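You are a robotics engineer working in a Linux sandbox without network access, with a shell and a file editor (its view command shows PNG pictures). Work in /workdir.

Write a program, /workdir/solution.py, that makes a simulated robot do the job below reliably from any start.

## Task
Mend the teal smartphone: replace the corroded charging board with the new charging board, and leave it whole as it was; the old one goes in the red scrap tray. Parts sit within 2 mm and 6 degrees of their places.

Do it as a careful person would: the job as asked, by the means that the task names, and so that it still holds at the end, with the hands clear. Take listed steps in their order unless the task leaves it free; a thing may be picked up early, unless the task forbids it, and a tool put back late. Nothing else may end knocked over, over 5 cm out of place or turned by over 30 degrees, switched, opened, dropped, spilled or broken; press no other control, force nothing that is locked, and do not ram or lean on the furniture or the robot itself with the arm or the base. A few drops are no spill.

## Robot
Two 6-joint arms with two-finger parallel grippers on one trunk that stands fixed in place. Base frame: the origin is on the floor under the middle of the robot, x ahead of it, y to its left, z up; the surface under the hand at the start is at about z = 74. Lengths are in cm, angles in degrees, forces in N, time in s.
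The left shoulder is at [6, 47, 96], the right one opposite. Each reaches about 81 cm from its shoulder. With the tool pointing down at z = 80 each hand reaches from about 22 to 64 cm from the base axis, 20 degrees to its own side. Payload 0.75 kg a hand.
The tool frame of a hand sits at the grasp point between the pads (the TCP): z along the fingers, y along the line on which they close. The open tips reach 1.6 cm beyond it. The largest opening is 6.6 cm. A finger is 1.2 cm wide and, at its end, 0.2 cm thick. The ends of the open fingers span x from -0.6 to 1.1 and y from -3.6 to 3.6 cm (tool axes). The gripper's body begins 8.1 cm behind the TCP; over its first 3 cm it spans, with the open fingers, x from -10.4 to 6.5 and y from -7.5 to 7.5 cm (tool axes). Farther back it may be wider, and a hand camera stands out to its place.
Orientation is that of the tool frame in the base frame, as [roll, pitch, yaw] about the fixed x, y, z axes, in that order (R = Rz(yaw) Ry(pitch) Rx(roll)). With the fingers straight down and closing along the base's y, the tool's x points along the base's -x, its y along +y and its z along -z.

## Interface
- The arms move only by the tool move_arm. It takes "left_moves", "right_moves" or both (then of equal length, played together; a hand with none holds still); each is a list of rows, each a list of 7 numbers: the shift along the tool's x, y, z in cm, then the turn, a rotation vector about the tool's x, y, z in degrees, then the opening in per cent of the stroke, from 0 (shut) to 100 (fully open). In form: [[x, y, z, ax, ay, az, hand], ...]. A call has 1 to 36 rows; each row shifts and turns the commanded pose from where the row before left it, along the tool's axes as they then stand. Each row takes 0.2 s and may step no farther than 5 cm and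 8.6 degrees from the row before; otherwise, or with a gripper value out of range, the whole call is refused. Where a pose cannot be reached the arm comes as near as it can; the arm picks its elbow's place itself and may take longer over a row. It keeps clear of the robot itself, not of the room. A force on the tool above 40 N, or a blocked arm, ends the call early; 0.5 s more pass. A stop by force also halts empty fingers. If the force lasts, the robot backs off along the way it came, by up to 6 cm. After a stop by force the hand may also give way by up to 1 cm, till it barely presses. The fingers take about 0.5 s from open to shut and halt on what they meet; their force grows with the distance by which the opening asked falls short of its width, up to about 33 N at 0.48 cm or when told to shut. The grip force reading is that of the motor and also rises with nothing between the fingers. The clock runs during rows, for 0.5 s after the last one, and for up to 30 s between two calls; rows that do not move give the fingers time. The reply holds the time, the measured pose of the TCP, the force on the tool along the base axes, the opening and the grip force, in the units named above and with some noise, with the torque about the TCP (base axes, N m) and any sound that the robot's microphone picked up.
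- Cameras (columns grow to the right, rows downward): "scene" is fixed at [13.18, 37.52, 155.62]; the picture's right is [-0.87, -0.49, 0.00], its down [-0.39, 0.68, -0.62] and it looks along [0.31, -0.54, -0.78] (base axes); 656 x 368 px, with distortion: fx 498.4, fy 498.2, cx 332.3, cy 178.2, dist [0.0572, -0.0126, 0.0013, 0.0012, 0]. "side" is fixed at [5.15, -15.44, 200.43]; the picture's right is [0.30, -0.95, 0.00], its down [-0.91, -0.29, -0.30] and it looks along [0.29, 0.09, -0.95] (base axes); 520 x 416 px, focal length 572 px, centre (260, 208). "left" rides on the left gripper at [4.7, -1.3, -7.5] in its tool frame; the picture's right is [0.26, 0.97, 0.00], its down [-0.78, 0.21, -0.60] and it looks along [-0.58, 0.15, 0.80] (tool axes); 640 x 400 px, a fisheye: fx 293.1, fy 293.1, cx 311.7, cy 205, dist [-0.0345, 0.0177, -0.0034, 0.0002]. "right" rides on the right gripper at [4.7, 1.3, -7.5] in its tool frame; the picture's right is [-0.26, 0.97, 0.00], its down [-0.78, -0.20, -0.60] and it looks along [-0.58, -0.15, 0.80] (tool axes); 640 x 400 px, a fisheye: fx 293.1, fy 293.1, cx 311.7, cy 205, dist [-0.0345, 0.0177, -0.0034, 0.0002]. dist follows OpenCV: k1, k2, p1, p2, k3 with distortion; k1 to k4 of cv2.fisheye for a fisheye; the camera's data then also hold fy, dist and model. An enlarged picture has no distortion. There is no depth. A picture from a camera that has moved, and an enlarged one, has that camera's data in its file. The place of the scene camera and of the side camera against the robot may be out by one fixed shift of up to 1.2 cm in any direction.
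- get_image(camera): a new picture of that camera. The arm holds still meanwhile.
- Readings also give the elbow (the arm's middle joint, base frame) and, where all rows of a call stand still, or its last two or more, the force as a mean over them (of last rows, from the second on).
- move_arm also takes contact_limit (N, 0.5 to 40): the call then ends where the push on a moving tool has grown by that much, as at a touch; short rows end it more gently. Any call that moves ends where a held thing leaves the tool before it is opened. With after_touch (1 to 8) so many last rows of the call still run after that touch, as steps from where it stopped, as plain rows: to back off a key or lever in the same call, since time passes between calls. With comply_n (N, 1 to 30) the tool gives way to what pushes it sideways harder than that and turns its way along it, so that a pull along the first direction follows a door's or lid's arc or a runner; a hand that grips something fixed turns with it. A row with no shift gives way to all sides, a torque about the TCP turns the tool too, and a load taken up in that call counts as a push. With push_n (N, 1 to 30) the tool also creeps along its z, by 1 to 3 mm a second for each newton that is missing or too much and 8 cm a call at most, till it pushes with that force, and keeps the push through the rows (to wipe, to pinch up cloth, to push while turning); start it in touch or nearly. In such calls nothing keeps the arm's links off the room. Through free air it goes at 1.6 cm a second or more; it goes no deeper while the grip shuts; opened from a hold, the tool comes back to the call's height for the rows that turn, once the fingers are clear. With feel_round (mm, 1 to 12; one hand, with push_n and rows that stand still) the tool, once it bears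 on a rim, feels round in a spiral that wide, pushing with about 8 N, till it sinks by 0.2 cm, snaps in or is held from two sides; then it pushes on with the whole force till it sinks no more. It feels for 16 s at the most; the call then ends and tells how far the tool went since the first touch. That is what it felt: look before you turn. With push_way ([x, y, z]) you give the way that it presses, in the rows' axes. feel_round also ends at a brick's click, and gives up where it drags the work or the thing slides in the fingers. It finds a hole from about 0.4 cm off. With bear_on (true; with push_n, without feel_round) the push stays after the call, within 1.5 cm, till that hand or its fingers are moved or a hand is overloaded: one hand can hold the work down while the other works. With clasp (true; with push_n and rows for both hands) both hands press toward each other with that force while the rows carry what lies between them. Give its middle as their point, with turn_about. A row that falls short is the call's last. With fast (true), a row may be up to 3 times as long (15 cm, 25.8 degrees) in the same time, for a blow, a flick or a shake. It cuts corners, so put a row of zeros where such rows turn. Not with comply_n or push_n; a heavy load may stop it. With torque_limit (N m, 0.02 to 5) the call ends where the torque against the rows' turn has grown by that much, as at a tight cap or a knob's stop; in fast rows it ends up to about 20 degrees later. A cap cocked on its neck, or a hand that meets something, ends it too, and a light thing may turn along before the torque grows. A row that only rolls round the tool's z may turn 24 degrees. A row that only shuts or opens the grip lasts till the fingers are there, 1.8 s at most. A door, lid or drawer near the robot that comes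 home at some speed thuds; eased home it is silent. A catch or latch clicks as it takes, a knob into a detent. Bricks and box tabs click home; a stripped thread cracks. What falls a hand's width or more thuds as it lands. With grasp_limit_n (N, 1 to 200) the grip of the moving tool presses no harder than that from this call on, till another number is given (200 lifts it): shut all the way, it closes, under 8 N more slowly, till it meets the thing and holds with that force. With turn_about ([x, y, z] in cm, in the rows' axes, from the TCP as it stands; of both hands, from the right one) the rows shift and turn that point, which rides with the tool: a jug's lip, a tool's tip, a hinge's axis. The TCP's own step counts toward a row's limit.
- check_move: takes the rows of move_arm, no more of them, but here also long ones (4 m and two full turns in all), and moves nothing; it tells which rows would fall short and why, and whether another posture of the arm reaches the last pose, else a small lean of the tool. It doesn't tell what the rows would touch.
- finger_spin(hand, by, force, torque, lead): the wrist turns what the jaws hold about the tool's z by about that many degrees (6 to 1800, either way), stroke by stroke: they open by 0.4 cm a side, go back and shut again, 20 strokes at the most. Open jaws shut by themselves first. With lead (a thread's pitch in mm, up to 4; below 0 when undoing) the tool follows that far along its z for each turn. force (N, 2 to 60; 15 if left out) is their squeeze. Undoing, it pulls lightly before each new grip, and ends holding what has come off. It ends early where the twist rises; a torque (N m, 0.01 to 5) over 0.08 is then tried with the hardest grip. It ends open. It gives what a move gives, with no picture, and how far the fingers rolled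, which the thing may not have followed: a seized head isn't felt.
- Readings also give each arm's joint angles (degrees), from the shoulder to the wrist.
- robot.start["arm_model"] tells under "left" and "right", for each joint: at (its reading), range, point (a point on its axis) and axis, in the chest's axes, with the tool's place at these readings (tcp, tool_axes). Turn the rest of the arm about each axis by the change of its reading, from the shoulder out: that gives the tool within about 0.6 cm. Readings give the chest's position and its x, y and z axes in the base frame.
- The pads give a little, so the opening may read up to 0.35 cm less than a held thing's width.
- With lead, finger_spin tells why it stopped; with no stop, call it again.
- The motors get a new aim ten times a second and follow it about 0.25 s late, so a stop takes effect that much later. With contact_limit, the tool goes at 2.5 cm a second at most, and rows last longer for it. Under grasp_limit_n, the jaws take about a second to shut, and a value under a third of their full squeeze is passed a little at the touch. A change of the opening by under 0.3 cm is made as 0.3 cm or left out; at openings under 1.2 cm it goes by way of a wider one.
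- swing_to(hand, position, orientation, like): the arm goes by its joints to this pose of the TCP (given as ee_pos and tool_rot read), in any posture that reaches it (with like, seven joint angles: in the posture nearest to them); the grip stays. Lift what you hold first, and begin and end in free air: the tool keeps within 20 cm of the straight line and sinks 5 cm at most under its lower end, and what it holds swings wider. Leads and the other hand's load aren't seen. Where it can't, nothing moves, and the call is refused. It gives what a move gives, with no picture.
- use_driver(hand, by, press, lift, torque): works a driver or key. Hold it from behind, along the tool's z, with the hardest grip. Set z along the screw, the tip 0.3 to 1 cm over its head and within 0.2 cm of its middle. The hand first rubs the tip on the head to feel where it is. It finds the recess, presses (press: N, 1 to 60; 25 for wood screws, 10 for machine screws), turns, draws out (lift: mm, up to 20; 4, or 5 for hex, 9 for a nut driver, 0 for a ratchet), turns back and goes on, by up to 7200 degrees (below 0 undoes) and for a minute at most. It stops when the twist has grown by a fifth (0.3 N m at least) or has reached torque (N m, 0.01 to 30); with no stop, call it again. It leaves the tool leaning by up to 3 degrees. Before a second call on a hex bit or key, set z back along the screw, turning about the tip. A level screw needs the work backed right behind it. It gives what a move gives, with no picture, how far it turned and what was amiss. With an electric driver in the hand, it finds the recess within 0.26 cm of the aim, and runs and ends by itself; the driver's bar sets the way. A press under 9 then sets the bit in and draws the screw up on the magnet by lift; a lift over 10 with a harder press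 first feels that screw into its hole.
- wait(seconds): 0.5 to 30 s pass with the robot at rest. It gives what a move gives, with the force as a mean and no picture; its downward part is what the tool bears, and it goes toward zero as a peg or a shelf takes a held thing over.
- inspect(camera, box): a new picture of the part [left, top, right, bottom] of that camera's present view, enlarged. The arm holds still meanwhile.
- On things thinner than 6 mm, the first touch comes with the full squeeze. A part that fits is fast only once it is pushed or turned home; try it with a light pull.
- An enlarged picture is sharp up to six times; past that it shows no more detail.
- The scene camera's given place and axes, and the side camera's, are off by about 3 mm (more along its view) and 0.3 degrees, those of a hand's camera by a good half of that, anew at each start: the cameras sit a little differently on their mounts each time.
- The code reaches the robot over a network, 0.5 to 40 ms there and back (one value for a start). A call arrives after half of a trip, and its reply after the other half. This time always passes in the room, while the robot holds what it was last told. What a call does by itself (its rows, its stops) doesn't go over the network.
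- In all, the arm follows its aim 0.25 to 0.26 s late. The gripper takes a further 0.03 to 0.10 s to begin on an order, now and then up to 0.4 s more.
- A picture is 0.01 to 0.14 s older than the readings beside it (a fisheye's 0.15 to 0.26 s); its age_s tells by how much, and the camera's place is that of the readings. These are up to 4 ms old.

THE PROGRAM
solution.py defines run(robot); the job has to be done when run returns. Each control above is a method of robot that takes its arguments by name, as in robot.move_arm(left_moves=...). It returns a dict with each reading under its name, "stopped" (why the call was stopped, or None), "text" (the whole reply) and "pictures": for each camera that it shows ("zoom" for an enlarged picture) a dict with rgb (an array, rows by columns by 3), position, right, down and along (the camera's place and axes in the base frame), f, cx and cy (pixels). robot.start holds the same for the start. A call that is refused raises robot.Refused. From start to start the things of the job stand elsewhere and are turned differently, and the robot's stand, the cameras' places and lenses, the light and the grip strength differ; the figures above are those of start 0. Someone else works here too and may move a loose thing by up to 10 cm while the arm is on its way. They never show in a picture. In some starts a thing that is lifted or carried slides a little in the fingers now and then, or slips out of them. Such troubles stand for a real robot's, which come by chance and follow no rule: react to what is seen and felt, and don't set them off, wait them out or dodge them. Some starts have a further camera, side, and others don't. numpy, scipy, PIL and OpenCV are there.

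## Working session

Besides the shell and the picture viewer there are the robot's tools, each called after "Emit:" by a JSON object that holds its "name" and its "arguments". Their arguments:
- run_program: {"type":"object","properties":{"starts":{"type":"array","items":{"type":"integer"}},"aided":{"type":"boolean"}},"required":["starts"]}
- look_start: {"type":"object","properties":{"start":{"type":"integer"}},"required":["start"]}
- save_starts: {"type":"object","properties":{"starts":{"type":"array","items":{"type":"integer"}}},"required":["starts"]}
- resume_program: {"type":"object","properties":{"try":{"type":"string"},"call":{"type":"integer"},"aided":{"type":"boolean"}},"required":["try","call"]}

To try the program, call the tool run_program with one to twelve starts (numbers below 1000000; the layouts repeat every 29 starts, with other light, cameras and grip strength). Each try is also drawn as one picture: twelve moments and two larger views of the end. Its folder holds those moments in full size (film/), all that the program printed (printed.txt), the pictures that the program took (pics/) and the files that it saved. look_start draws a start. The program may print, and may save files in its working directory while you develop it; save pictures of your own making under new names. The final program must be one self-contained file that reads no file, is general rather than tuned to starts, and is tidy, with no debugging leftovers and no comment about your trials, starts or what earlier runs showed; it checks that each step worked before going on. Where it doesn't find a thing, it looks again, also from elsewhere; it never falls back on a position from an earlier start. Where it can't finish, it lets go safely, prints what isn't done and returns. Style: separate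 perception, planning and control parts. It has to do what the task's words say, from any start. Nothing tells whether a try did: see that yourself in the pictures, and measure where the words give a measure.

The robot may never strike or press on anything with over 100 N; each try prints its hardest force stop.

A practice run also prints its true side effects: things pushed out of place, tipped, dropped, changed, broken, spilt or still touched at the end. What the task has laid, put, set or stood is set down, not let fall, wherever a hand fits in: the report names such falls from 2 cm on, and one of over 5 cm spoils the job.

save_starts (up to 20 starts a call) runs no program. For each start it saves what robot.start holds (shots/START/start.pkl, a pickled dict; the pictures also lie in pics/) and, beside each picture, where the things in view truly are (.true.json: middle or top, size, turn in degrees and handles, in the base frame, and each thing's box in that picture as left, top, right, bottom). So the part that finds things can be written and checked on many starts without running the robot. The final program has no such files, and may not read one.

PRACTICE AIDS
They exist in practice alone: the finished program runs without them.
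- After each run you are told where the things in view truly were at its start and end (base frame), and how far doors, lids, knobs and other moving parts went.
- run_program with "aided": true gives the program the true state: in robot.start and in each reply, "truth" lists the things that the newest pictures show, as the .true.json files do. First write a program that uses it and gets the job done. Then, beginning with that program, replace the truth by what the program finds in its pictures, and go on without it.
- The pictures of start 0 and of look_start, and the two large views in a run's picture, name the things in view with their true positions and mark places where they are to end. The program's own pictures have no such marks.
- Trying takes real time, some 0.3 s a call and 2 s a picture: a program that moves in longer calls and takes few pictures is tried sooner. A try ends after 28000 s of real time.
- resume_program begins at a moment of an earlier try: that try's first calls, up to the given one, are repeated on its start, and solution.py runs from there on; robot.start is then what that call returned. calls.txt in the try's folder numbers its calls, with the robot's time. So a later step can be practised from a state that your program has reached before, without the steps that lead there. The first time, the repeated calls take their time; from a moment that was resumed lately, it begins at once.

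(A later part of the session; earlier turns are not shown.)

```bash
cd /workdir; cat src/k_handling.py
```

```text
class Handling:
    """Looking for things, and taking, setting down, seating and pressing one part."""

    def __init__(self, robot):
        self.robot, self.bench, self.space = robot, Bench(), FreeSpace()
        self.arms, self.hands, self.active = [Arm(robot, side) for side in ("right", "left")], [], None

    # ---- getting about

    def cruise(self, part=None):
        """The height of the finger tips at which they, and a part that may swing in them, pass over everything."""
        top = max(apply(thing.pose, thing.corners())[:, 2].max() for thing in self.bench.known() if thing is not part)
        if part and part.hand:
            corners = apply(part.pose, part.corners()) - part.hand.tip[:3, 3]
            swing = 0.15 * np.linalg.norm(corners[:, :2], axis=1).max()
            return max(top + 0.9, min(top + 0.9 + swing, BENCH + 4.6)) - corners[:, 2].min()
        return top + 1.5

    def retire(self, hand):
        """Take an empty hand up and to its own side, out of the other's way."""
        if self.bench.held_by(hand) is None:
            hand.rise(max(0.0, 8 - hand.tip[2, 3]), pace=2.0)
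            hand.arm.stand_aside()

    def use(self, hand):
        if self.active not in (None, hand):
            self.retire(self.active)
        self.active = hand
        if not hand.oriented:
            self.orient(hand)

    # ---- looking

    def orient(self, hand):
        """Find how a hand's camera sits and, where it can, the holder; gives the views that showed the holder."""
        bench, views = self.bench, []
        hand.arm.opening = 100.0
        body = Body([solid for thing in [bench.holder, *bench.phone()] for solid in thing.body.solids])
        shoulder = apply(hand.base, hand.arm.chain.shoulder)
        heading = np.degrees(np.arctan2(-shoulder[1], -shoulder[0]))
        for back, height, yaw in ((5, 14, 0), (15, 9, 0), (12, 14, heading), (18, 7, heading), (8, 18, -heading / 2)):
            hand.travel(vantage(hand, turn([0, 0, yaw]) @ [-back, 0, 0], height, attitude(yaw)), height)
            if hand.clarity < 0.86:
                hand.calibrate()
            view = hand.look()
            for place in likely_places(view, body, 0.0, np.zeros(2), 8, count=2, yaws=range(-12, 13, 4)):
                hand.correct(place)
                view.pose = hand.camera
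                if bench.anchor(hand, view, 1.2):
                    views.append(view)
                    break
                hand.correct(inverse(place))
                view.pose = hand.camera
            if views and hand.clarity >= 0.86:
                break
        hand.oriented = True
        return views

    def search(self, thing):
        """Look for a thing from one place after another, and more closely at what may be it."""
        bench, thing.lost, thing.seated = self.bench, True, False
        thing.trail.append(np.zeros(3) if thing.place is None else thing.middle)
        load = bench.held_by(self.active)
        hands = [self.active] + [hand for hand in self.hands if hand is not self.active and not load]
        height, lean = (self.cruise(load), load.lean) if load else (7.0, 0)
        stances = [(0, lean), (90, lean), (-90, lean)] + ([] if load else [(0, -25)])
        best = 0.42, None
        for hand, tip, middle in lookouts(hands, self.space, thing.trail[0], height, stances):
            self.use(hand)
            hand.arm.opening = 0.0 if load else 100.0
            hand.travel(tip, min(height, 6))
            view = hand.look()
            if np.linalg.norm(tip[:2, 3]) < 14:
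                bench.anchor(hand, view, 0.7)
            bench.review(hand, view)
            spots = []
            for score, place in bench.identify(hand, view, thing, bench.guesses(view, thing, middle, 15)):
                spot = apply(place, thing.body.middle)
                new = all(np.linalg.norm(spot - old) > 1 for old in spots)
                if new and score > 0.15 and best[0] < 0.62 and len(spots) < 3:
                    spots.append(spot)
                    closer = hand.look(apply(place, thing.corners(1.0)))
                    best = best_of([best] + [bench.rate(hand, closer, thing, guess)
                                             for guess in [place, *bench.guesses(closer, thing, spot[:2], 1.5)]])
                    log("search", thing.name, tip, score, spot, best[0], best[1])  # DEV
            if best[0] >= 0.62:
                break
        if best[1] is None:
            raise Trouble(f"the {thing.name} is not to be seen")
        thing.place, thing.lost = best[1], False
        truth()  # DEV

    def phone_view(self, hand, point=None):
        """A picture of the part of the phone round a point or the fingers, by which the hand's pose is corrected."""
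        middle = np.clip(hand.tip[:3, 3] if point is None else point, [-4, -1, 0.5], [2, 1, 0.5])
        view = hand.look([middle + (x, y, 0) for x in (-4.2, 4.2) for y in (-4.6, 4.6)])
        if not self.bench.anchor(hand, view, 0.3 if hand.tip[2, 3] < 2.5 else 0.7):
            raise Trouble("the holder is not to be seen")
        return view

    def watch(self, hand, part, reach):
        """Look at a part under the fingers; it may be off by reach."""
        bench = self.bench
        if part.over_holder:
            view = self.phone_view(hand)
            latched = part.seated and part.presses
            found = latched or bench.measure(hand, view, part, 0.4 * reach, 5 * reach, 0.1 * reach, 1.5 * reach)
            found = found or reach < 0.5 or part.seated and (part.misses or bench.resembles(hand, view, part) > 0.4)
            if part.seated and not found:
                part.grip.misses += 1
                raise Trouble(f"the {part.name} does not seem to lie in its seat")
        else:
            view = hand.look(apply(part.place, part.corners(reach + 0.2)))
            found = bench.measure(hand, view, part, reach, 10 * reach, 0.4 * reach, 1.5 * reach, close_up=True)
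            resemblance = bench.resembles(hand, view, part)
            log("resembles", part.name, resemblance)  # DEV
            found = resemblance > 0.7 or found and (reach < 0.5 or resemblance > 0.25)
        if not found:
            part.lost = True
            raise Trouble(f"the {part.name} is not where it was")

    def spot_is_clear(self, hand, part, place):
        """Look, from beside it, whether the bench is still bare where a held part is to go."""
        outline = footprint(part, place, 0.2)
        tip = place @ inverse(part.in_hand)
        tip[2, 3] = self.cruise(part)
        hand.travel(sidelong(hand, part, tip, outline, self.space), tip[2, 3])
        points, marked = marks_on_bench(hand.look(), sum(self.bench.surroundings(hand), []), outline.mean(0), 9)
        inside = Delaunay(outline).find_simplex(points[:, :2]) >= 0
        log("spot check", part.name, int(inside.sum()), int((marked & inside).sum()), int(marked.sum()))  # DEV
        if (marked & inside).sum() < 8:
            return True
        self.space.block(points[marked])
        return False

    # ---- handling one part

    def pick(self, part, hand, grip, lean, play):
        self.use(hand)
        part.grip, part.lean = grip, lean
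        hand.arm.opening = min(100.0, 100 * (grip.width + play) / STROKE)
        clear = part.body.high[2] - grip.point[2] + 0.4
        hand.travel(raised(part.place @ part.hold, clear + 2.2), self.cruise())
        self.watch(hand, part, 1.0)
        hand.go(raised(part.place @ part.hold, clear + 0.2), pace=1.0)
        grip.misses += 1
        for _ in range(2):
            self.approach(hand, part, clear, 0.15)
            if -self.grip_error(hand, part)[2] > clear + 0.8:
                raise Trouble(f"something stops the fingers above the {part.name}")
            if np.abs(self.grip_error(hand, part)[:2]).max() < 0.13:
                break
        if part.over_holder:
            self.reach_in(hand, part)
        else:
            self.stand_by(hand, part, play)
        snaps = hand.arm.snaps - bool(part.seated and part.presses)
        hand.grip(0, part.squeeze)
        log("grip", lean, part.grips.index(grip), play, self.grip_error(hand, part), hand)  # DEV
        too_high = part.seated and -self.grip_error(hand, part)[2] > 0.17 + 0.05 * part.misses
        if too_high or not self.grips(hand, part):
            self.adjust_grip(hand, part)
            raise Trouble(f"the fingers did not close well on the {part.name}")
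        part.start_afresh()
        taken = step_of(inverse(part.place @ part.hold) @ hand.tip) * [1, 0, 1, 0, 1, 0]
        part.hand, part.in_hand, part.seated = hand, inverse(part.hold @ nudge(taken)), False
        self.free(part, snaps)
        self.check_grip(part)

    def free(self, part, snaps):
        """Lift a gripped part.  If the phone's frame pops out of its catch and comes along, twist the part in it."""
        hand, frame, start = part.hand, self.bench.frame, part.hand.tip
        for twist in (4, -4, 0):
            self.lift(part)
            if part is frame or not part.over_holder or frame.seated and hand.arm.snaps >= snaps:
                return
            frame.seated, before = False, frame.place
            hand.go(raised(start, 1.5), 0.3, learn=0.0)
            if self.bench.measure(hand, self.phone_view(hand), frame, 0.6, 3, 0.4, 5) and self.misfit(part)[1] > 0.75:
                frame.seated = (self.misfit(frame) < [0.2, 0.08]).all()
                log("frame", frame.place, tilt_of(frame.place), frame.seated)  # DEV
                return
            frame.place = before
            hand.go(start, 0.2, learn=0.0)
            turned = before @ pose(part.grip.point, yaw=twist) @ pose(-part.grip.point)
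            hand.settle(raised(turned @ inverse(part.in_hand), 0.05), apply(part.in_hand, part.base()), 0.1, 0.2, 3)
            log("twisted", hand.tip[:3, 3] - start[:3, 3], yaw_of(part.pose), hand)  # DEV
        self.let_go(hand, part, part.play)
        raise Trouble(f"the {part.name} sticks in the frame")

    def lift(self, part):
        hand, start = part.hand, part.hand.tip
        for height, pace in ((0.45, 0.15), (1.0, 0.2), (2.0, 0.35), (3.0, 0.5), (4.0, 0.5)):
            hand.go(raised(start, height), pace, learn=0.0)
            log("lift", height, hand.tip[:3, 3] - start[:3, 3])  # DEV
            if hand.tip[2, 3] - start[2, 3] > 0.6:
                return
        raise Trouble(f"the {part.name} does not come loose")

    def drag(self, part, hand, tip, shift):
        """Slide a part over the bench, under the shut finger tips, to where it can be gripped."""
        on_part = inverse(part.place) @ tip
        self.use(hand)
        hand.arm.opening = 100.0
        hand.travel(raised(tip, 2.0), self.cruise())
        self.bench.measure(hand, hand.look(apply(part.place, part.corners(1.2))), part, 1.0, 10, 0.1, 1.0)
        hand.grip(0)
        hand.settle(raised(part.place @ on_part, 0.4), [(0, 0, 0)], 0.2, 0.2)
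        hand.touch()
        log("drag", part.name, shift, hand)  # DEV
        hand.slide(shift)
        log("dragged", hand)  # DEV
        hand.rise(1.5, pace=0.3)
        part.move(pose(shift))
        part.start_afresh()
        self.search(part)

    def grips(self, hand, part):
        return abs(hand.arm.gap - (part.grip.width - 0.1)) < 0.2

    def check_grip(self, part):
        if not self.grips(part.hand, part):
            raise Trouble(f"the {part.name} slipped out of the fingers")

    def adjust_grip(self, hand, part):
        """After a grip that closed on something else, aim a little higher; after one that missed, a little lower."""
        if part.seated:
            part.grip.point[2] += 0.05 * np.sign(hand.arm.gap - part.grip.width)
        hand.grip(max(part.grip.width, hand.arm.gap) + 0.5)

    def grip_error(self, hand, part):
        """How far the finger tips are from their place on a part: along them, across them and downward."""
        level = inverse(part.grip.hold(0))
        return (level @ inverse(part.place) @ hand.tip - level @ part.hold)[:3, 3]

    def approach(self, hand, part, height, upright):
        points = [(0, sign * part.grip.width / 2, 0) for sign in (-1, 1)]
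        hand.settle(raised(part.place @ part.hold, height), points, 0.12, upright, tries=3)
        self.watch(hand, part, 0.3)
        log("pick", part.name, height, self.grip_error(hand, part), hand)  # DEV

    def reach_in(self, hand, part):
        """Bring the open fingers to a part in the phone, by sight."""
        for tries_left in range(4, -1, -1):
            self.approach(hand, part, 0.0, 0.06)
            if (np.abs(self.grip_error(hand, part)) < [0.2, 0.2, 0.08]).all() or not tries_left:
                hand.relax()
                log("relaxed", self.grip_error(hand, part))  # DEV
                if (np.abs(self.grip_error(hand, part)) < [0.25, 0.25, 0.12]).all():
                    return

    def stand_by(self, hand, part, play):
        """Stand the open fingers down on either side of a part, which tells just how low it lies."""
        def above_sole(height):
            return raised(part.place @ part.hold, part.sole - part.grip.point[2] + height)

        for attempt in range(4):
            if attempt:
                hand.rise(0.4, pace=0.2)
            hand.settle(above_sole(0.3), [(0, 0, 0)], min(0.15, play / 6), 0.2, 3)
            hand.touch()
            sole = apply(part.place, [*part.grip.point[:2], part.sole])
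            rise = hand.lowest - sole[2]
            log("touch", rise, hand)  # DEV
            if rise > 0.38 + 0.05 * part.misses:
                hand.rise(0.5, pace=0.2)
                break
            if rise > -0.6:
                sight = sole - hand.camera[:3, 3]
                part.move(pose(sight * rise / sight[2]))
            if part.step or rise <= -0.6:
                hand.settle(above_sole(part.step), [(0, 0, 0)], 0.2, 0.08)
                hand.relax()
            else:
                hand.ease()
            view = hand.look(apply(part.place, part.corners(0.7)))
            if not any(self.bench.measure(hand, view, part, reach, 10 * reach, 0.01, 0.5) for reach in (0.3, 0.8)):
                hand.rise(1.2, pace=0.3, rest=2)
                self.watch(hand, part, 1.0)
                if attempt < 2:
                    continue
                break
            log("eased", hand.lowest - sole[2] - rise, self.grip_error(hand, part), hand)  # DEV
            along, across, down = self.grip_error(hand, part)
            if (np.array([abs(along), abs(across), -down]) < np.array([0.25, 0.45, 0.15]) + 0.05 * attempt).all():
                return
        raise Trouble(f"the fingers do not come down beside the {part.name}")

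    def let_go(self, hand, part, play):
        part.place, part.hand = part.pose, None
        hand.grip(part.grip.width + play)

    def tip_for(self, part, place, tilt=0.0):
        """The pose of the finger tips that puts a held part at a pose, or stands it there on its edge by a tilt."""
        tip = place @ inverse(part.in_hand) @ pose(rotation=turn([0, -tilt, 0]))
        level, tilted = (apply(where, part.corners())[:, 2].min() for where in (place, tip @ part.in_hand))
        return raised(tip, level - tilted)

    def set_down(self, part, place, slack, tilt=0.0):
        """Set a held part down at a pose; False if it meets something higher above that than the slack."""
        hand, tip = part.hand, self.tip_for(part, place, tilt)
        hand.travel(raised(tip, 1.2), self.cruise(part))
        self.check_grip(part)
        hand.step(raised(tip, 0.25), learn=0.0)
        hand.touch()
        rise = hand.tip[2, 3] - tip[2, 3]
        log("set", part.name, rise, hand)  # DEV
        if rise > slack:
            hand.rise(1.5, pace=0.4)
            return False
        hand.correct(pose([0, 0, min(rise, 0.5)]))
        hand.ease()
        self.let_go(hand, part, 1.2)
        part.place = pose((part.middle - apply(place, part.body.middle)) * [1, 1, 0]) @ place
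        hand.rise(0.8, pace=0.3)
        hand.rise(2.4, rest=2)
        self.watch(hand, part, 0.7)
        log("lies", part.name, part.middle, yaw_of(part.place), tilt_of(part.place))  # DEV
        return True

    def misfit(self, part):
        """How far the lower corners of a part are beside their seat in the phone at most, and above it on the whole."""
        errors = apply(inverse(self.bench.seat(part)) @ part.pose, part.base()) - part.base()
        log("   misfit", errors.mean(0))  # DEV
        return np.array([np.linalg.norm(errors[:, :2], axis=1).max(), errors[:, 2].mean()])

    def check_slide(self, part):
        """See from close up whether a narrow part has slid along the fingers, which a wider picture does not tell."""
        hand, before = part.hand, part.in_hand
        if not part.wide:
            view = hand.look(apply(part.pose, part.corners(0.7)))
            self.bench.measure(hand, view, part, 0.5, 5, 0.3, 1.0, close_up=True)
            slide = (apply(part.in_hand, part.body.middle) - apply(before, part.body.middle))[2]
            log("slide", slide)  # DEV
            if abs(slide) < 0.15:
                part.in_hand = before

    def find_in_fingers(self, part, view, reaches):
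        """Correct the pose of a held part by a view; it may have slid in the fingers or swung round them."""
        hand, before = part.hand, part.in_hand
        for reach, swing in [(reach, 0) for reach in reaches] + [(1.0, swing) for swing in (7, -7, 14, -14)]:
            part.in_hand = pose(rotation=turn([0, swing, 0])) @ before
            if self.bench.measure(hand, view, part, reach, 10 * reach, 0.1 * reach, 3 * reach):
                return
        part.in_hand = before
        raise Trouble(f"the {part.name} is not to be seen in the fingers")

    def seat(self, part):
        """Line a held part up just above its seat, and let it go."""
        bench, hand = self.bench, part.hand
        above = bench.seat(part) @ inverse(part.in_hand)
        above[2, 3] = self.cruise(part)
        hand.travel(above, above[2, 3])
        self.check_slide(part)
        for attempt in range(15):
            self.check_grip(part)
            self.find_in_fingers(part, self.phone_view(hand), (0.4, 1.0) if attempt == 0 else (0.2, 0.5, 1.0))
            log("seat", part.name, step_of(inverse(part.hold) @ inverse(part.in_hand)))  # DEV
            if (self.misfit(part) < [0.06 + 0.004 * attempt, part.hover + 0.12]).all():
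                hand.relax()
                if (self.misfit(part) < [0.09 + 0.004 * attempt, part.hover + 0.2]).all():
                    self.let_go(hand, part, part.play)
                    return hand.rise(0.6, pace=0.2)
            points = apply(part.in_hand, part.base())
            goal = raised(bench.seat(part), part.hover) @ inverse(part.in_hand)
            if attempt % 5:
                hand.settle(goal, points, 0.05, 0.1, tries=5)
            else:
                hand.arm.offset[0] = 0.0
                hand.settle(raised(goal, 0.4), points, 0.15, 0.1, tries=2)
        raise Trouble(f"the {part.name} cannot be lined up with its seat")

    def locate(self, hand, part):
        """Find from its sides just how a part lies on the phone or the holder; False if it is not to be seen there."""
        bench, sightings = self.bench, []
        guess = part.place  # DEV
        hand.arm.opening = 100.0
        for tip in side_views(hand, part.middle):
            hand.travel(tip, 2.6)
            view = self.phone_view(hand, part.middle)
            if any(bench.measure(hand, view, part, reach, 12 * reach, 0.3 * reach, 6 * reach) for reach in (0.4, 1.2)):
                sightings.append((view, part.middle, bench.surroundings(hand, [part])))
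            log("side", yaw_of(tip), len(sightings), part.middle - apply(guess, part.body.middle), yaw_of(part.place), tilt_of(part.place))  # DEV
            if len(sightings) == part.sides:
                triangulate(part, sightings)
                return True
        return False

    def is_seated(self, hand, part, slack):
        """Draw the hand back and look whether a part lies in its seat, or loose on its catch, within the slack."""
        hand.rise(max(0.0, 2.6 - hand.tip[2, 3]))
        part.place, part.seated = self.bench.seat(part), False
        part.lost = not self.locate(hand, part)
        log("check", part.name, not part.lost, tilt_of(part.place))  # DEV
        part.seated = not part.lost and (self.misfit(part) < [slack + 0.08, slack + 0.25 * bool(part.presses)]).all()
        truth()  # DEV
        for thing in self.bench.phone():
            thing.place = self.bench.seat(thing)
        return part.seated

    def press(self, hand, part, point):
        """Push on a point of a part with the shut finger tips, till it snaps home."""
        top = self.bench.frame.place @ pose(point)
        lean = easiest_lean(hand, lambda lean: [top @ pose(rotation=attitude(0, lean))])[0]
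        slant = np.sin(np.radians(lean))
        spot = top @ pose([0.3 * np.sign(slant), 0, 0.5 * abs(slant)], attitude(0, lean))
        hand.arm.opening, snaps = 0.0, hand.arm.snaps
        hand.travel(raised(spot, 1.5), self.cruise())
        hand.grip(0)
        self.phone_view(hand)
        hand.settle(raised(spot, 0.5), [(0, 0, 0)], 0.1, 0.15)
        hand.touch()
        log("press", lean, hand.tip[:3, 3] - spot[:3, 3], hand)  # DEV
        if hand.arm.snaps <= snaps:
            hand.bear(32)
        log("pressed", hand.tip[:3, 3] - spot[:3, 3])  # DEV
        hand.rise(0.8, pace=0.3)
```

```bash
cd /workdir; cat src/l_repair.py src/z_run.py
```

```text
TRIES = 7


class Repair(Handling):
    """The steps of the job.  Each goes on from the state that it finds, so it can be tried again."""

    failures = 0

    def steps(self):
        bench = self.bench
        return ([("look over the bench", self.survey, ())]
                + [(f"take out the {part.name}", self.take_out, (part,)) for part in bench.stack[::-1]]
                + [("put the corroded board in the scrap tray", self.scrap, (bench.old,))]
                + [(f"fit the {part.name}", self.install, (part,)) for part in [bench.new, *bench.stack]])

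    def survey(self):
        bench = self.bench
        for arm in self.arms:
            arm.stand_aside()
        holder, views = find_holder({name: self.robot.get_image(camera=name)["pictures"][name]
                                     for name in self.robot.start["pictures"]})
        self.hands = sorted((Hand(arm, holder) for arm in self.arms), key=lambda hand: hand.distance(np.zeros(3)))
        main = self.active = self.hands[0]
        close_views = self.orient(main)
        if not close_views:
            raise Trouble(f"the {main.side} hand's camera does not find the holder")
        for view in close_views + views:
            self.space.add(view)
        for thing, lift in ((bench.mat, 0.0), (bench.tray, 0.0), (bench.new, PEDESTAL)):
            rated = []
            for view in close_views + views:
                rated += bench.identify(main, view, thing, likely_places(view, thing.body, lift, np.zeros(2), 26))
            score, place = best_of(rated)
            log("survey", thing.name, score, place)  # DEV
            thing.place = place if score > 0.35 else None
            if score < 0.55 and thing is not bench.mat:
                self.search(thing)
        bench.pad.place = bench.new.place.copy()
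        self.hands.sort(key=lambda hand: hand.distance(np.zeros(3)) + 0.15 * hand.distance(bench.new.middle))
        self.reserve_spots()

    def reserve_spots(self):
        bench, main, grip = self.bench, self.hands[0], self.bench.new.grips[0]
        tray_hand = tray_plan(bench.tray, bench.old, self.hands)[0]
        if tray_hand is not main or lean_for(main, grip, [bench.new.place])[1] > 1.5:
            self.reserve(bench.new, [(hand, grip.hold(15)) for hand in self.hands])
        for part in sorted(bench.stack, key=lambda part: -np.prod((part.body.high - part.body.low)[:2])):
            self.reserve(part, [(main, part.grip.hold(lean_for(main, part.grip, [part.place])[0]))])

    def reserve(self, part, reachers):
        """Set a place on the bench aside for a part, if there is one that the (hand, hold) pairs reach."""
        self.space.spots.pop(part, None)
        for margin in (0.5, 0.1):
            place = self.space.find(part, self.bench.known(), reachers, np.array([-10.0, 0.0]), margin)
            if place is not None:
                self.space.spots[part] = place
                log("spot", part.name, apply(place, part.body.middle), yaw_of(place), len(reachers))  # DEV
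                return place
        return None

    def spot_for(self, part, reachers):
        """A place on the bench for a part, if need be one set aside for another part or seen to be taken before."""
        for relent in (lambda: None, self.space.spots.clear, lambda: self.space.blocked.fill(0)):
            relent()
            if self.reserve(part, reachers) is not None:
                return self.space.spots[part]
        raise Trouble(f"there is no room on the bench for the {part.name}")

    def park(self, part, others=()):
        """Set a held part down on the bare bench, where its own hand and the other (hand, hold) pairs reach it."""
        hand, reachers = part.hand, [(part.hand, part.hold), *others]
        place = self.space.spots.get(part)
        for attempt in range(6):
            if attempt or place is None or any(one.stretch(place @ hold) > REACH + 1 for one, hold in reachers):
                place = self.spot_for(part, reachers)
            if self.spot_is_clear(hand, part, place):
                if self.set_down(part, place, 0.55 + 0.15 * attempt):
                    return
                self.space.block(grid_over(footprint(part, place, 0)))
        raise Trouble(f"no bare place is to be found for the {part.name}")

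    def find(self, part):
        """Make sure where a part is that was lost, or that could not be taken from the holder."""
        if part.misses and part.over_holder and not (part.lost or part.hand or part.seated and part.presses):
            part.lost = not self.pinpoint(part)
        if part.lost:
            self.search(part)
            if part.over_holder:
                self.pinpoint(part)

    def pinpoint(self, part):
        hand = min(self.hands, key=lambda hand: hand.distance(part.middle) + 3 * (hand is not self.active))
        self.use(hand)
        found = self.locate(hand, part)
        part.seated = part.seated and (self.misfit(part) < [0.18, 0.15]).all()
        return found

    def take(self, part, takers, goals):
        """Pick a part up; if it lies awkwardly on the bench, slide it free first."""
        cost, plan = grip_plan(self.bench, part, self.hands, takers, goals)
        awkward = cost > 18 and apply(part.place, part.base())[:, 2].min() < BENCH + 0.3
        way = awkward and drag_plan(self.bench, self.space, part, self.hands)
        if way:
            self.drag(part, *way)
            cost, plan = grip_plan(self.bench, part, self.hands, takers, goals)
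        if plan is None:
            part.lost = True
            raise Trouble(f"the {part.name} lies out of reach")
        self.pick(part, *plan)

    def bring(self, part, takers, goals):
        """Get a part into one of the hands that can take it to these poses, if need be by way of the bench."""
        grip = part.grips[0]
        for _ in range(3):
            if not part.hand:
                self.take(part, takers, goals)
            in_reach = all(part.hand.stretch(goal @ part.hold) < REACH + 2 for goal in goals)
            if part.hand in takers and part.grip is grip and in_reach:
                return
            hand = min(takers, key=lambda hand: lean_for(hand, grip, goals)[1] + (hand is not self.hands[0]))
            self.park(part, [(hand, grip.hold(max(15, lean_for(hand, grip, goals)[0])))])
        raise Trouble(f"neither hand can bring the {part.name} to its place")

    def take_out(self, part):
        self.find(part)
        if not part.hand and part.over_holder:
            self.take(part, self.hands, [])
        if part.hand:
            self.park(part)

    def scrap(self, part):
        bench, tray = self.bench, self.bench.tray
        if tray.lost:
            self.search(tray)
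        self.find(part)
        outline = apply(inverse(tray.place) @ part.place, part.base())[:, :2]
        if not part.hand and (np.abs(outline) < TRAY.high[:2]).all():
            return
        hand, place, lean = tray_plan(tray, part, self.hands)
        if bench.new in self.space.spots:
            self.space.spots[part] = self.space.spots[bench.new]
        self.bring(part, [hand], [])
        self.space.spots.pop(part, None)
        tip = self.tip_for(part, place, lean - part.lean)
        tip[2, 3] = self.cruise(part)
        hand.travel(tip, tip[2, 3])
        view = hand.look(apply(tray.place, tray.corners(1.0)))
        if not bench.measure(hand, view, tray, 1.5, 8, 0.3, 1.0) or bench.resembles(hand, view, tray) < 0.3:
            tray.lost = True
            raise Trouble("the scrap tray is not where it was")
        tray.place = pose([*tray.place[:2, 3], 0], yaw=yaw_of(tray.place))
        _, place, lean = tray_plan(tray, part, [hand])
        if not self.set_down(part, place, 0.55 + 0.2 * self.failures, lean - part.lean):
            raise Trouble("the corroded board does not come down on the tray's floor")

    def install(self, part):
        if part.hand:
            self.park(part)
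        self.find(part)
        if part.bed and part.refusals > 1:
            self.take_out(part)
            part.refusals = 0
            self.is_seated(self.active, part.bed, 0.12)
        if part.bed and not part.bed.seated:
            self.install(part.bed)
        self.bring(part, self.hands, [self.bench.seat(part)])
        self.space.spots.pop(part, None)
        hand, snaps = part.hand, part.hand.arm.snaps
        self.seat(part)
        if not self.is_seated(hand, part, 0.095 + 0.02 * min(self.failures, 4)):
            part.refusals += 1
            raise Trouble(f"the {part.name} did not drop into its seat")
        for point in 2 * list(part.presses):
            if hand.arm.snaps <= snaps:
                self.press(hand, part, point)
        if part.presses and hand.arm.snaps <= snaps:
            part.seated, part.refusals = False, 2
            raise Trouble(f"the {part.name} did not snap home")

    # ---- when a step goes wrong

    def tend_frame(self):
        """Put the phone's frame back into the holder, if a part has pulled it out."""
        frame = self.bench.frame
        if not frame.seated and self.bench.held_by(self.active) in (None, frame):
            if not frame.hand and self.is_seated(self.active, frame, 0.13):
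                self.press(self.active, frame, *frame.presses)
            else:
                self.install(frame)

    def attempt(self, step, *arguments):
        for self.failures in range(TRIES):
            try:
                if self.failures:
                    self.recover()
                self.tend_frame()
                return step(*arguments)
            except Trouble as trouble:
                log("TROUBLE", trouble)  # DEV
                if self.failures == TRIES - 1:
                    raise
                print(f"Trying again: {trouble}.")

    def recover(self):
        """Bring the working hand to a safe height, and note whether it has lost what it held."""
        hand = self.active
        if hand is None:
            return
        part = self.bench.held_by(hand)
        if part and not self.grips(hand, part):
            part.place, part.hand, part.lost = part.pose, None, True
            part = None
        hand.arm.stopped, hand.arm.offset = None, np.zeros(6)
        if not part and hand.arm.gap > 0.3 and hand.arm.opening == 0:
            hand.grip(hand.arm.gap + 0.8)
        hand.rise(max(0.0, self.cruise(part) - hand.tip[2, 3]), pace=0.4)

    def finish(self):
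        """Set down what is still held, and take the hands clear."""
        if self.active is None:
            return
        for action in (self.recover, self.unload, lambda: self.retire(self.active)):
            try:
                action()
            except (Trouble, self.robot.Refused) as trouble:
                print(f"While letting go: {trouble}.")

    def unload(self):
        """Park a held part, or else lower it where it was taken from till it rests there."""
        hand = self.active
        part = self.bench.held_by(hand)
        if part is None:
            return
        try:
            self.park(part)
        except Trouble:
            self.recover()
            if part.hand:
                hand.travel(raised(self.tip_for(part, part.place), 0.8), self.cruise(part))
                hand.touch()
                self.let_go(hand, part, part.play)


def run(robot):
    repair = Repair(robot)
    steps = repair.steps()
    try:
        while steps:
            _, step, arguments = steps[0]
            repair.attempt(step, *arguments)
            steps.pop(0)
    except Exception as trouble:
        print(f"Stopped: {trouble}.")
        print("Not done: " + "; ".join(name for name, _, _ in steps) + ".")
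    else:
        print("The new charging board is in, the phone is closed, and the old board lies in the scrap tray.")
    repair.finish()
```

```bash
cd /workdir; cat src/j_plan.py src/h_hand.py
```

```text
# ----------------------------------------------------------------------------- planning

REACH = 57.0
LEANS = (0, 5, -5, 10, -10, 15, -15, 20, -20, 25, -25, 30, -30)


def overreach(hand, tip):
    """By how much a pose lies beyond a hand's easy reach, or too near to the trunk."""
    return max(hand.stretch(tip) - REACH, 1.5 * (0.6 - hand.arm.chain.room(hand.tool_for(tip))))


def easiest_lean(hand, tips, leans=LEANS):
    """The least lean with which a hand reaches all the poses tips(lean) at ease, and by how much it overreaches."""
    best = 0, np.inf
    for lean in leans:
        if best[1] <= np.interp(abs(lean), [15, 20, 25], [-0.7, 0.3, 2.0]):
            break
        excess = max((overreach(hand, tip) for tip in tips(lean)), default=-REACH)
        if excess < best[1] - 0.3:
            best = lean, excess
    return best


def lean_for(hand, grip, places, leans=LEANS):
    return easiest_lean(hand, lambda lean: [place @ grip.hold(lean) for place in places], leans)


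def openings(bench, part, grip):
    """By how much more than its width the fingers may open round a part, at what cost, and with which leans."""
    if part.seated:
        return [(part.play, 0.0, LEANS)]
    tips = apply(part.place @ grip.hold(0), [(0, sign * (grip.width / 2 + 0.8), 0) for sign in (-1, 1)])
    ways, unfooted = [], (bench.ground(tips, None) < tips[:, 2] - 0.8).all() and not part.over_holder
    for play, cost in ((part.play if part.over_holder else 1.4, 0.0), (0.8, 1.0), (0.5, 4.0)):
        points = np.concatenate([apply(part.place, grip.cover(min(play, STROKE - grip.width), lean, (0, 0.7, 1.4, 2.1)))
                                 for lean in LEANS])
        ground = bench.ground(points, part)
        overlaps = ((ground - points[:, 2]) * (ground > BENCH)).reshape(len(LEANS), -1).max(1)
        ways.append((play, cost + 5 * unfooted, np.compress(overlaps < 0.05, LEANS)))
        if (overlaps < 0.05).all():
            return ways
    return ways + [(0.5, 12 + 10 * overlaps.min(), np.compress(overlaps < overlaps.min() + 0.1, LEANS))]


def grip_plan(bench, part, hands, takers, goals):
    """The cost of taking a part so that one of the takers brings it to the goals, and (hand, grip, lean, play)."""
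    best = np.inf, None
    for grip in part.grips[:1] if part.seated else part.grips:
        for (play, cost, leans), hand, direct in itertools.product(openings(bench, part, grip), hands, (True, False)):
            cost += 5 * grip.misses * (not part.seated) + 3 * (hand is not hands[0]) + 6 * (not direct)
            if cost < best[0] and (not direct or grip is part.grips[0] and hand in takers):
                lean, excess = lean_for(hand, grip, [part.place, *goals] if direct else [part.place], leans)
                cost += abs(lean) / 20 + 2 * max(excess, 0) + 6 * max(excess - 1.5, 0)
                if cost < best[0] and excess < 3:
                    best = cost, (hand, grip, lean, play)
    return best


def drag_plan(bench, space, part, hands):
    """For a part that cannot be gripped as it lies: a hand, the pose of its shut tips on it, and a freeing shift."""
    free, grip = space.without(part, bench.known()), part.grips[0]
    points = grid_over(footprint(part, part.place, 0.2))
    top = apply(part.place, [*part.body.middle[:2], part.body.high[2]])
    shifts = [turn([0, 0, heading]) @ [length, 0, 0] for length in (3, 5, 7, 9) for heading in range(0, 360, 30)]
    for shift in sorted(shifts, key=lambda shift: np.linalg.norm(shift) + 60 * space.clutter(free, points + shift)):
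        after, beyond = pose(shift) @ part.place, pose(1.2 * shift) @ part.place
        if any(lean_for(hand, grip, [beyond])[1] < 0.3 and hand.stretch(after @ grip.hold(0)) < np.inf
               for hand in hands):
            for lean, hand, yaw in itertools.product((0, -15, 15, -30, 30, -45, 45), hands, (0, 45, -45)):
                tip = Grip(top, yaw, 0).hold(lean)
                if all(hand.stretch(pose(way) @ tip) < REACH + 1 for way in ([-1, 0, 0], [0, 0, 2], shift)):
                    return hand, tip, shift
    return None


def vantage(hand, point, height, rotation=attitude()):
    """A pose in reach from which the camera looks down on a point, or on the bench as near to it as can be."""
    tip = pose([*point[:2], height], rotation)
    chain = hand.arm.chain
    for _ in range(40):
        tip[:3, 3] += hand.base[:3, 0] * max(0.0, 0.5 - chain.room(hand.tool_for(tip)))
        if chain.stretch(hand.tool_for(tip)) < REACH:
            break
        toward = (apply(hand.base, chain.shoulder) - tip[:3, 3]) * [1, 1, 0]
        tip[:3, 3] += toward / np.linalg.norm(toward)
    return tip


def side_views(hand, point):
    """Poses from which to look at a point from different sides: the present side first, then the easiest."""
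    def station(yaw):
        return vantage(hand, point - turn([0, 0, yaw]) @ [2.5, 0, 0], 3.2, attitude(yaw))

    def effort(yaw):
        return hand.stretch(station(yaw)) + 10 * np.linalg.norm((station(yaw)[:3, 3] - point)[:2])

    present = 90 * round(wrap(yaw_of(hand.tip) + 180) / 90)
    easiest = min((-90, 90), key=effort)
    yaws = (present, 0, -present) if present else (0, easiest, -easiest)
    return [station(yaw) for yaw in yaws if effort(yaw) < np.inf]


def lookouts(hands, space, near, height, stances):
    """Hands with poses from which to look over the bench, round a point first, and the middle of what each adds."""
    def inset(spots):
        """Counts in the strip before the trunk, which lies in too deep a shadow to be on the map."""
        return np.maximum(space.inset(spots), space.inset(spots + [7, 0]))

    points = np.array(list(itertools.product(np.arange(-36, 22, 2.0), np.arange(-34, 35, 2.0), [BENCH])))
    points = points[inset(points[:, :2]) > -2]
    distance = np.linalg.norm(points[:, :2] - near[:2], axis=1)
    weights = np.exp(-distance ** 2 / 18) + 0.2 * (distance < 12) + 0.004
    stations = []
    for hand, x, y, (yaw, lean) in itertools.product(hands, range(-30, 13, 3), range(-28, 29, 4), stances):
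        tip, chain = pose([x, y, height], attitude(yaw, lean)), hand.arm.chain
        if chain.stretch(hand.tool_for(tip)) < REACH and chain.room(hand.tool_for(tip)) > 0.5 and inset(tip[:2, 3]) > 3:
            local = apply(inverse(tip @ inverse(TIP) @ hand.mount), points)
            seen = hand.lens.holds(hand.lens.project(local), 30)
            seen &= in_sight(hand.mount, OPEN_FINGERS, apply(hand.mount, local))
            quality = seen * np.clip((32 - np.linalg.norm(local, axis=1)) / 14, 0, 1)
            ease = (1.0 if hand is hands[0] else 0.4) * (1.0 if (yaw, lean) == stances[0] else 0.8)
            stations.append((hand, tip, quality, ease))
    for _ in range(12):
        ranked = sorted(stations, key=lambda station: -station[3] * weights @ station[2])
        for hand, tip, quality, _ in ranked:
            if hand.stretch(tip) < np.inf:
                yield hand, tip, np.average(points[:, :2], 0, weights * quality + 1e-12)
                weights = weights * (1 - 0.9 * quality)
                break


def grid_over(outline):
    """Points on the bench top that fill a rectangle."""
    along, across = (share.reshape(-1, 1) for share in np.meshgrid(*[np.linspace(0, 1, 12)] * 2))
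    points = outline[0] + along * (outline[1] - outline[0]) + across * (outline[3] - outline[0])
    return np.c_[points, np.full(len(points), BENCH)]


def sidelong(hand, part, tip, outline, space):
    """A pose near a given one from which the camera sees most of a rectangle on the bench, past the held part."""
    points, best = grid_over(outline), (-np.inf, tip)
    for back in (-4, -2, 0, 2, 4):
        for side in (-8, -5, 0, 5, 8):
            option = pose(turn([0, 0, yaw_of(tip) + 180]) @ [back, side, 0]) @ tip
            motion = option @ inverse(hand.tip)
            camera = motion @ hand.camera
            scene = [(body, motion @ place) for body, place in [(part.body, part.pose), *hand.fingers()]]
            seen = in_sight(camera, scene, points) & hand.lens.holds(hand.lens.project(apply(inverse(camera), points)))
            score = seen.mean() - 0.01 * np.hypot(back, side)
            over_bench = space.inset(option[:2, 3]) > min(5, space.inset(tip[:2, 3]))
            if score > best[0] and over_bench and hand.stretch(option) < REACH + 1:
                best = score, option
    return best[1]


def footprint(part, place, margin):
    """The outline, on the bench, of a part with the fingers opened on it."""
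    points = np.r_[part.corners(), part.grip.cover(1.0), part.grips[0].cover(1.0)]
    (x0, y0), (x1, y1) = points.min(0)[:2] - margin, points.max(0)[:2] + margin
    return apply(place, [(x0, y0, 0), (x1, y0, 0), (x1, y1, 0), (x0, y1, 0)])[:, :2]


def on_bench(part, spot, yaw, level=BENCH):
    return pose([*spot, level], yaw=yaw) @ pose(-np.r_[part.body.middle[:2], part.body.low[2]])


class FreeSpace:
    """A map of the bench top that was seen to be bare, with the places set aside for parts."""

    RADIUS, CELL = 36.0, 0.25

    def __init__(self):
        self.line = np.arange(-int(self.RADIUS / self.CELL), int(self.RADIUS / self.CELL) + 1) * self.CELL
        self.bare = np.zeros((len(self.line),) * 2, bool)
        self.blocked = np.zeros(self.bare.shape, np.uint8)
        self.spots, self.border = {}, np.zeros((1, 3))

    def add(self, view):
        self.bare |= bare_bench(view, np.zeros(2), self.RADIUS, self.CELL)
        self.border = ConvexHull(np.r_[self.line[np.argwhere(self.bare)[:, ::-1]], HOLDER.corners[:, :2]]).equations

    def inset(self, points):
        """How far points are, at least, from the edge of the bench."""
        return -(points @ self.border[:, :2].T + self.border[:, 2]).max(-1)

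    def block(self, points):
        """Note that something lies on these points."""
        for cell in np.rint(points[:, :2] / self.CELL + len(self.line) // 2).astype(int).tolist():
            cv2.circle(self.blocked, cell, 4, 1, -1)

    def paint(self, mask, outline, origin, value):
        cv2.fillConvexPoly(mask, cv2.convexHull(np.rint(outline / self.CELL + origin).astype(np.int32)), value)

    def without(self, part, things):
        """The cells that a part may cover."""
        free = cv2.erode(self.bare.astype(np.uint8) & ~self.blocked, np.ones((3, 3)), borderValue=0)
        outlines = [footprint(other, place, 0.3) for other, place in self.spots.items() if other is not part]
        outlines += [apply(thing.pose, thing.corners(1.0))[:, :2] for thing in things
                     if thing is not part and not thing.hand]
        for outline in outlines:
            self.paint(free, outline, len(free) // 2, 0)
        return free

    def clutter(self, free, points):
        """The share of some points that do not lie in free cells."""
        column, row = np.clip(np.rint(points[:, :2] / self.CELL).astype(int) + len(free) // 2, 0, len(free) - 1).T
        return 1 - free[row, column].mean()

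    def find(self, part, things, reachers, near, margin):
        """A pose on the bare bench for a part, close to a point and in reach of each (hand, hold)."""
        taken, options = 1.0 - self.without(part, things).astype(np.float32), []
        spots = np.stack(np.meshgrid(self.line, self.line), -1)
        remoteness = np.linalg.norm(spots - near[:2], axis=2) + 1.5 * np.maximum(6 - self.inset(spots), 0)
        for heading in (0, 90, -90):
            yaw = heading - part.grips[0].yaw
            place, stamp = on_bench(part, (0, 0), yaw), np.zeros((81, 81), np.uint8)
            self.paint(stamp, footprint(part, place, margin), 40, 1)
            cost = remoteness + abs(heading) / 15
            cost[cv2.filter2D(taken, -1, stamp.astype(np.float32), borderType=cv2.BORDER_REPLICATE) > 0.5] = np.inf
            for hand, hold in reachers:
                chain, tool = hand.arm.chain, hand.tool_for(place @ hold)
                offset = hand.base[:3, :3] @ (apply(tool, chain.wrist) - chain.shoulder)
                stretch = np.hypot(np.linalg.norm(spots + offset[:2], axis=2), offset[2])
                room = chain.room(tool) + spots @ hand.base[:2, 0]
                cost += 4 * np.maximum(stretch - (REACH - 2), 0) + np.maximum(2 - room, 0)
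                cost[(stretch > REACH + 1) | (stretch < 28) | (room < 0.2)] = np.inf
            while cost.min() < np.inf:
                spot = spots.reshape(-1, 2)[cost.argmin()]
                place = on_bench(part, spot, yaw)
                if all(hand.stretch(place @ hold) < np.inf for hand, hold in reachers):
                    options.append((cost.min(), place))
                    break
                cost[np.linalg.norm(spots - spot, axis=2) < 2] = np.inf
        return min(options, key=lambda option: option[0])[1] if options else None


def tray_plan(tray, part, hands):
    """The hand, the place in the tray and the lean of the fingers with which a part is best laid there."""
    grip = part.grips[0]
    fingers = [(x, y, -2.6) for x in (-1.3, 1.3) for y in np.array([-1, 1]) * (grip.width / 2 + 2.0)]
    options = []
    for x, y, yaw in itertools.product(np.arange(-4, 4.1), np.arange(-2, 2.1), range(-90, 91, 30)):
        place = on_bench(part, apply(tray.place, [x, y, 0])[:2], yaw, BENCH + 0.4)
        for lean in range(0, 41, 10):
            tip = place @ grip.hold(lean)
            outline = apply(inverse(tray.place), np.r_[apply(place, part.base()), apply(tip, fingers)])
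            if (np.abs(outline[:, :2]) < TRAY.high[:2] - 0.9).all():
                for hand in hands:
                    excess = max(hand.arm.chain.stretch(hand.tool_for(raised(tip, 2))) - REACH, 0)
                    cost = 0.5 * np.hypot(x, y) + abs(yaw) / 60 + (lean / 10) ** 2 + 5 * excess
                    options.append((cost + 8 * (hand is not hands[0]), hand, place, lean))
    for _, hand, place, lean in sorted(options, key=lambda option: option[0]):
        if hand.stretch(place @ grip.hold(lean)) < REACH + 2:
            return hand, place, lean
    raise Trouble("the scrap tray is out of reach")


TIP = pose([0.4, 0, 1.59])
STROKE = 6.6
OPEN_FINGERS = [(FINGERS[sign], pose([0, sign * STROKE / 2, 0])) for sign in (-1, 1)]
SINK, BEAR = np.array([0, 1, 0, 0, 0, 0]), np.array([0, 1, 0.35, 0, 0, 0])


def attitude(yaw=0.0, lean=0.0):
    """Fingers down and closing across the given heading, with their tips leaning toward it."""
    return turn([0, 0, yaw]) @ turn([0, -lean, 0]) @ np.diag([-1.0, 1.0, -1.0])


def raised(place, height):
    return pose([0, 0, height]) @ place


class Hand:
    """An arm with its fingers and its camera.  It is steered by the pose of its finger tips in the holder's frame."""

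    def __init__(self, arm, holder):
        self.robot, self.side, self.arm = arm.robot, arm.side, arm
        self.lens = View(arm.robot.start["pictures"][arm.side])
        self.mount, self.base = inverse(arm.chain.tool) @ self.lens.pose, inverse(holder)
        self.shift, self.skew = np.zeros(3), np.eye(3)
        self.oriented, self.clarity, self.squeeze = False, 0.55, 200

    @property
    def tip(self):
        read = self.base @ self.arm.tool @ TIP
        return pose(read[:3, 3] + self.shift, self.skew @ read[:3, :3])

    @property
    def camera(self):
        return self.tip @ inverse(TIP) @ self.mount

    @property
    def lowest(self):
        """The height of the lower corner of the finger tips."""
        return self.tip[2, 3] - 0.5 * abs(self.tip[2, 0])

    def fingers(self):
        return [(FINGERS[sign], self.tip @ inverse(TIP) @ pose([0, sign * self.arm.gap / 2, 0])) for sign in (-1, 1)]

    def tool_for(self, tip):
        return inverse(self.base) @ pose(tip[:3, 3] - self.shift, self.skew.T @ tip[:3, :3]) @ inverse(TIP)

    def correct(self, motion):
        """Take into account that the fixed things appear moved by this much."""
        true, tip = inverse(motion) @ self.tip, self.tip
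        self.shift = self.shift + true[:3, 3] - tip[:3, 3]
        self.skew = turn(turn_of(true[:3, :3] @ tip[:3, :3].T @ self.skew))

    def distance(self, point):
        """How far a point is from the shoulder, on the level."""
        return np.linalg.norm((point - apply(self.base, self.arm.chain.shoulder))[:2])

    def stretch(self, tip):
        """How far the arm has to reach for a pose; infinite if it would meet the trunk or a joint's end."""
        chain, tool = self.arm.chain, self.tool_for(tip)
        stretch = chain.stretch(tool)
        if stretch > 60 or chain.room(tool) < 0:
            return stretch if stretch > 60 else np.inf
        joints = chain.posture(tool)
        return stretch if ((joints > chain.range[:, 0] + 4) & (joints < chain.range[:, 1] - 4)).all() else np.inf

    def look(self, points=None, least=110):
        """A picture, enlarged so that it holds these points if any are given."""
        self.arm.note(self.robot.wait(seconds=0.5))
        if points is None:
            view = View(self.robot.get_image(camera=self.side)["pictures"][self.side])
        else:
            view = enlarge(self.robot, self.side, self.lens, apply(inverse(self.camera), points), least)
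        view.pose = self.camera
        return view

    def calibrate(self):
        """Find how the camera sits on the hand from a picture of the open fingers, if that is the clearest so far."""
        view = self.look(np.concatenate([apply(place, body.corners[:4]) for body, place in self.fingers()]), 280)
        result = fit(view, self.fingers(), [], [], self.tip, [0.4, 0.4, 0.4, 0.2, 0.2, 0.2], reach=0.6)
        log("calibrate", result.support, step_of(inverse(self.tip) @ result.motion @ self.tip)[:3])  # DEV
        if result.support > self.clarity:
            self.mount, self.clarity = inverse(result.motion @ self.tip @ inverse(TIP)) @ self.camera, result.support

    def check(self):
        if self.arm.stopped:
            raise Trouble(f"the {self.side} arm {self.arm.stopped}")

    def grip(self, opening, squeeze=200):
        self.arm.opening = float(np.clip(100 * opening / STROKE, 0, 100))
        self.arm.send([], rest=2, **({} if squeeze == self.squeeze else {"grasp_limit_n": squeeze}))
        self.squeeze = squeeze

    def go(self, tip, pace=3.0, **options):
        self.arm.follow(self.arm.line(self.tool_for(tip), pace), **options)
        self.check()

    def rise(self, height, pace=1.0, **options):
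        self.go(raised(self.tip, height), pace, **{"learn": 0.0, **options})

    def travel(self, tip, floor):
        """Go to a pose in free air, no lower than the floor on the way, and come to rest for a picture."""
        far, pace = np.linalg.norm((tip - self.tip)[:2, 3]) > 1.5, 3.0 if self.arm.opening else 2.0
        if far and self.tip[2, 3] < floor - 0.4:
            self.rise(floor - self.tip[2, 3])
        if far and tip[2, 3] < floor - 0.3:
            self.go(raised(tip, floor - tip[2, 3]), pace)
            self.go(tip, pace=1.0, rest=1)
        else:
            self.go(tip, pace, rest=2)

    def step(self, tip, point=(0, 0, 0), **options):
        """One small move that puts a point, given in the frame of the tips, where it is at this pose."""
        joints = self.arm.near(self.tool_for(tip), apply(TIP, point))
        self.arm.follow([(joints + self.arm.joints) / 2, joints], **options)
        self.check()

    def touch(self):
        """Sink till something bears the hand.  Only the shoulder is moved, so the tips do not slide once in touch."""
        arm = self.arm
        for _ in range(5):
            joints, level = arm.joints, self.tip[2, 3]
            drop_per_degree = -arm.chain.forward(joints)[1][2] @ SINK
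            arm.follow([joints + angle * SINK for angle in (0.33, 0.66, 1.0)], learn=0.0)
            self.check()
            if (arm.joints - joints) @ SINK < 0.4 or level - self.tip[2, 3] < 0.3 * drop_per_degree:
                return
        raise Trouble(f"the {self.side} hand feels nothing under it")

    def slide(self, shift):
        """Move along what the hand rests on, bearing on it with a few newtons."""
        path = self.arm.line(self.tool_for(pose(shift) @ self.tip), 0.5)
        self.arm.follow([joints + 0.8 * SINK for joints in path], rest=1, learn=0.0)
        self.check()

    def ease(self):
        """Take the weight off what the hand rests on, so that the fingers can slide on it."""
        arm, level = self.arm, self.tip[2, 3]
        for share in (0.4, 0.0):
            arm.send([arm.joints + arm.lead(arm.joints, -share * SINK)], rest=1)
            self.check()
            if self.tip[2, 3] < level + 0.1:
                return
            self.touch()

    def relax(self):
        """Let no joint pull hard, so that the hand neither creeps nor springs while the fingers move."""
        arm = self.arm
        arm.offset[0] = 0.0
        pull = arm.chain.solve(arm.aim, arm.joints) - arm.joints - arm.lead(arm.joints, 0.0)
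        arm.send([arm.joints + arm.lead(arm.joints, 0.4 * np.clip(pull / arm.BAND, -1, 1))])
        self.check()

    def bear(self, force):
        """Push ever harder on what the hand rests on, till it snaps or the force is reached."""
        arm, snaps = self.arm, self.arm.snaps
        start = arm.joints + arm.lead(arm.joints, SINK)
        for angle in np.arange(1.5, 6.0, 0.6):
            arm.send([start + angle * BEAR], rest=2)
            log("bear", angle, self)  # DEV
            if arm.stopped or arm.snaps > snaps or arm.force[2] > force:
                break

    def settle(self, tip, points, across, upright, tries=4):
        """Step toward a pose till the readings put these points within the given distances of their goals."""
        for _ in range(tries):
            self.step(tip, np.mean(points, 0), rest=1)
            errors = apply(self.tip, points) - apply(tip, points)
            if np.linalg.norm(errors[:, :2], axis=1).max() < across and abs(errors[:, 2].mean()) < upright:
                break
```

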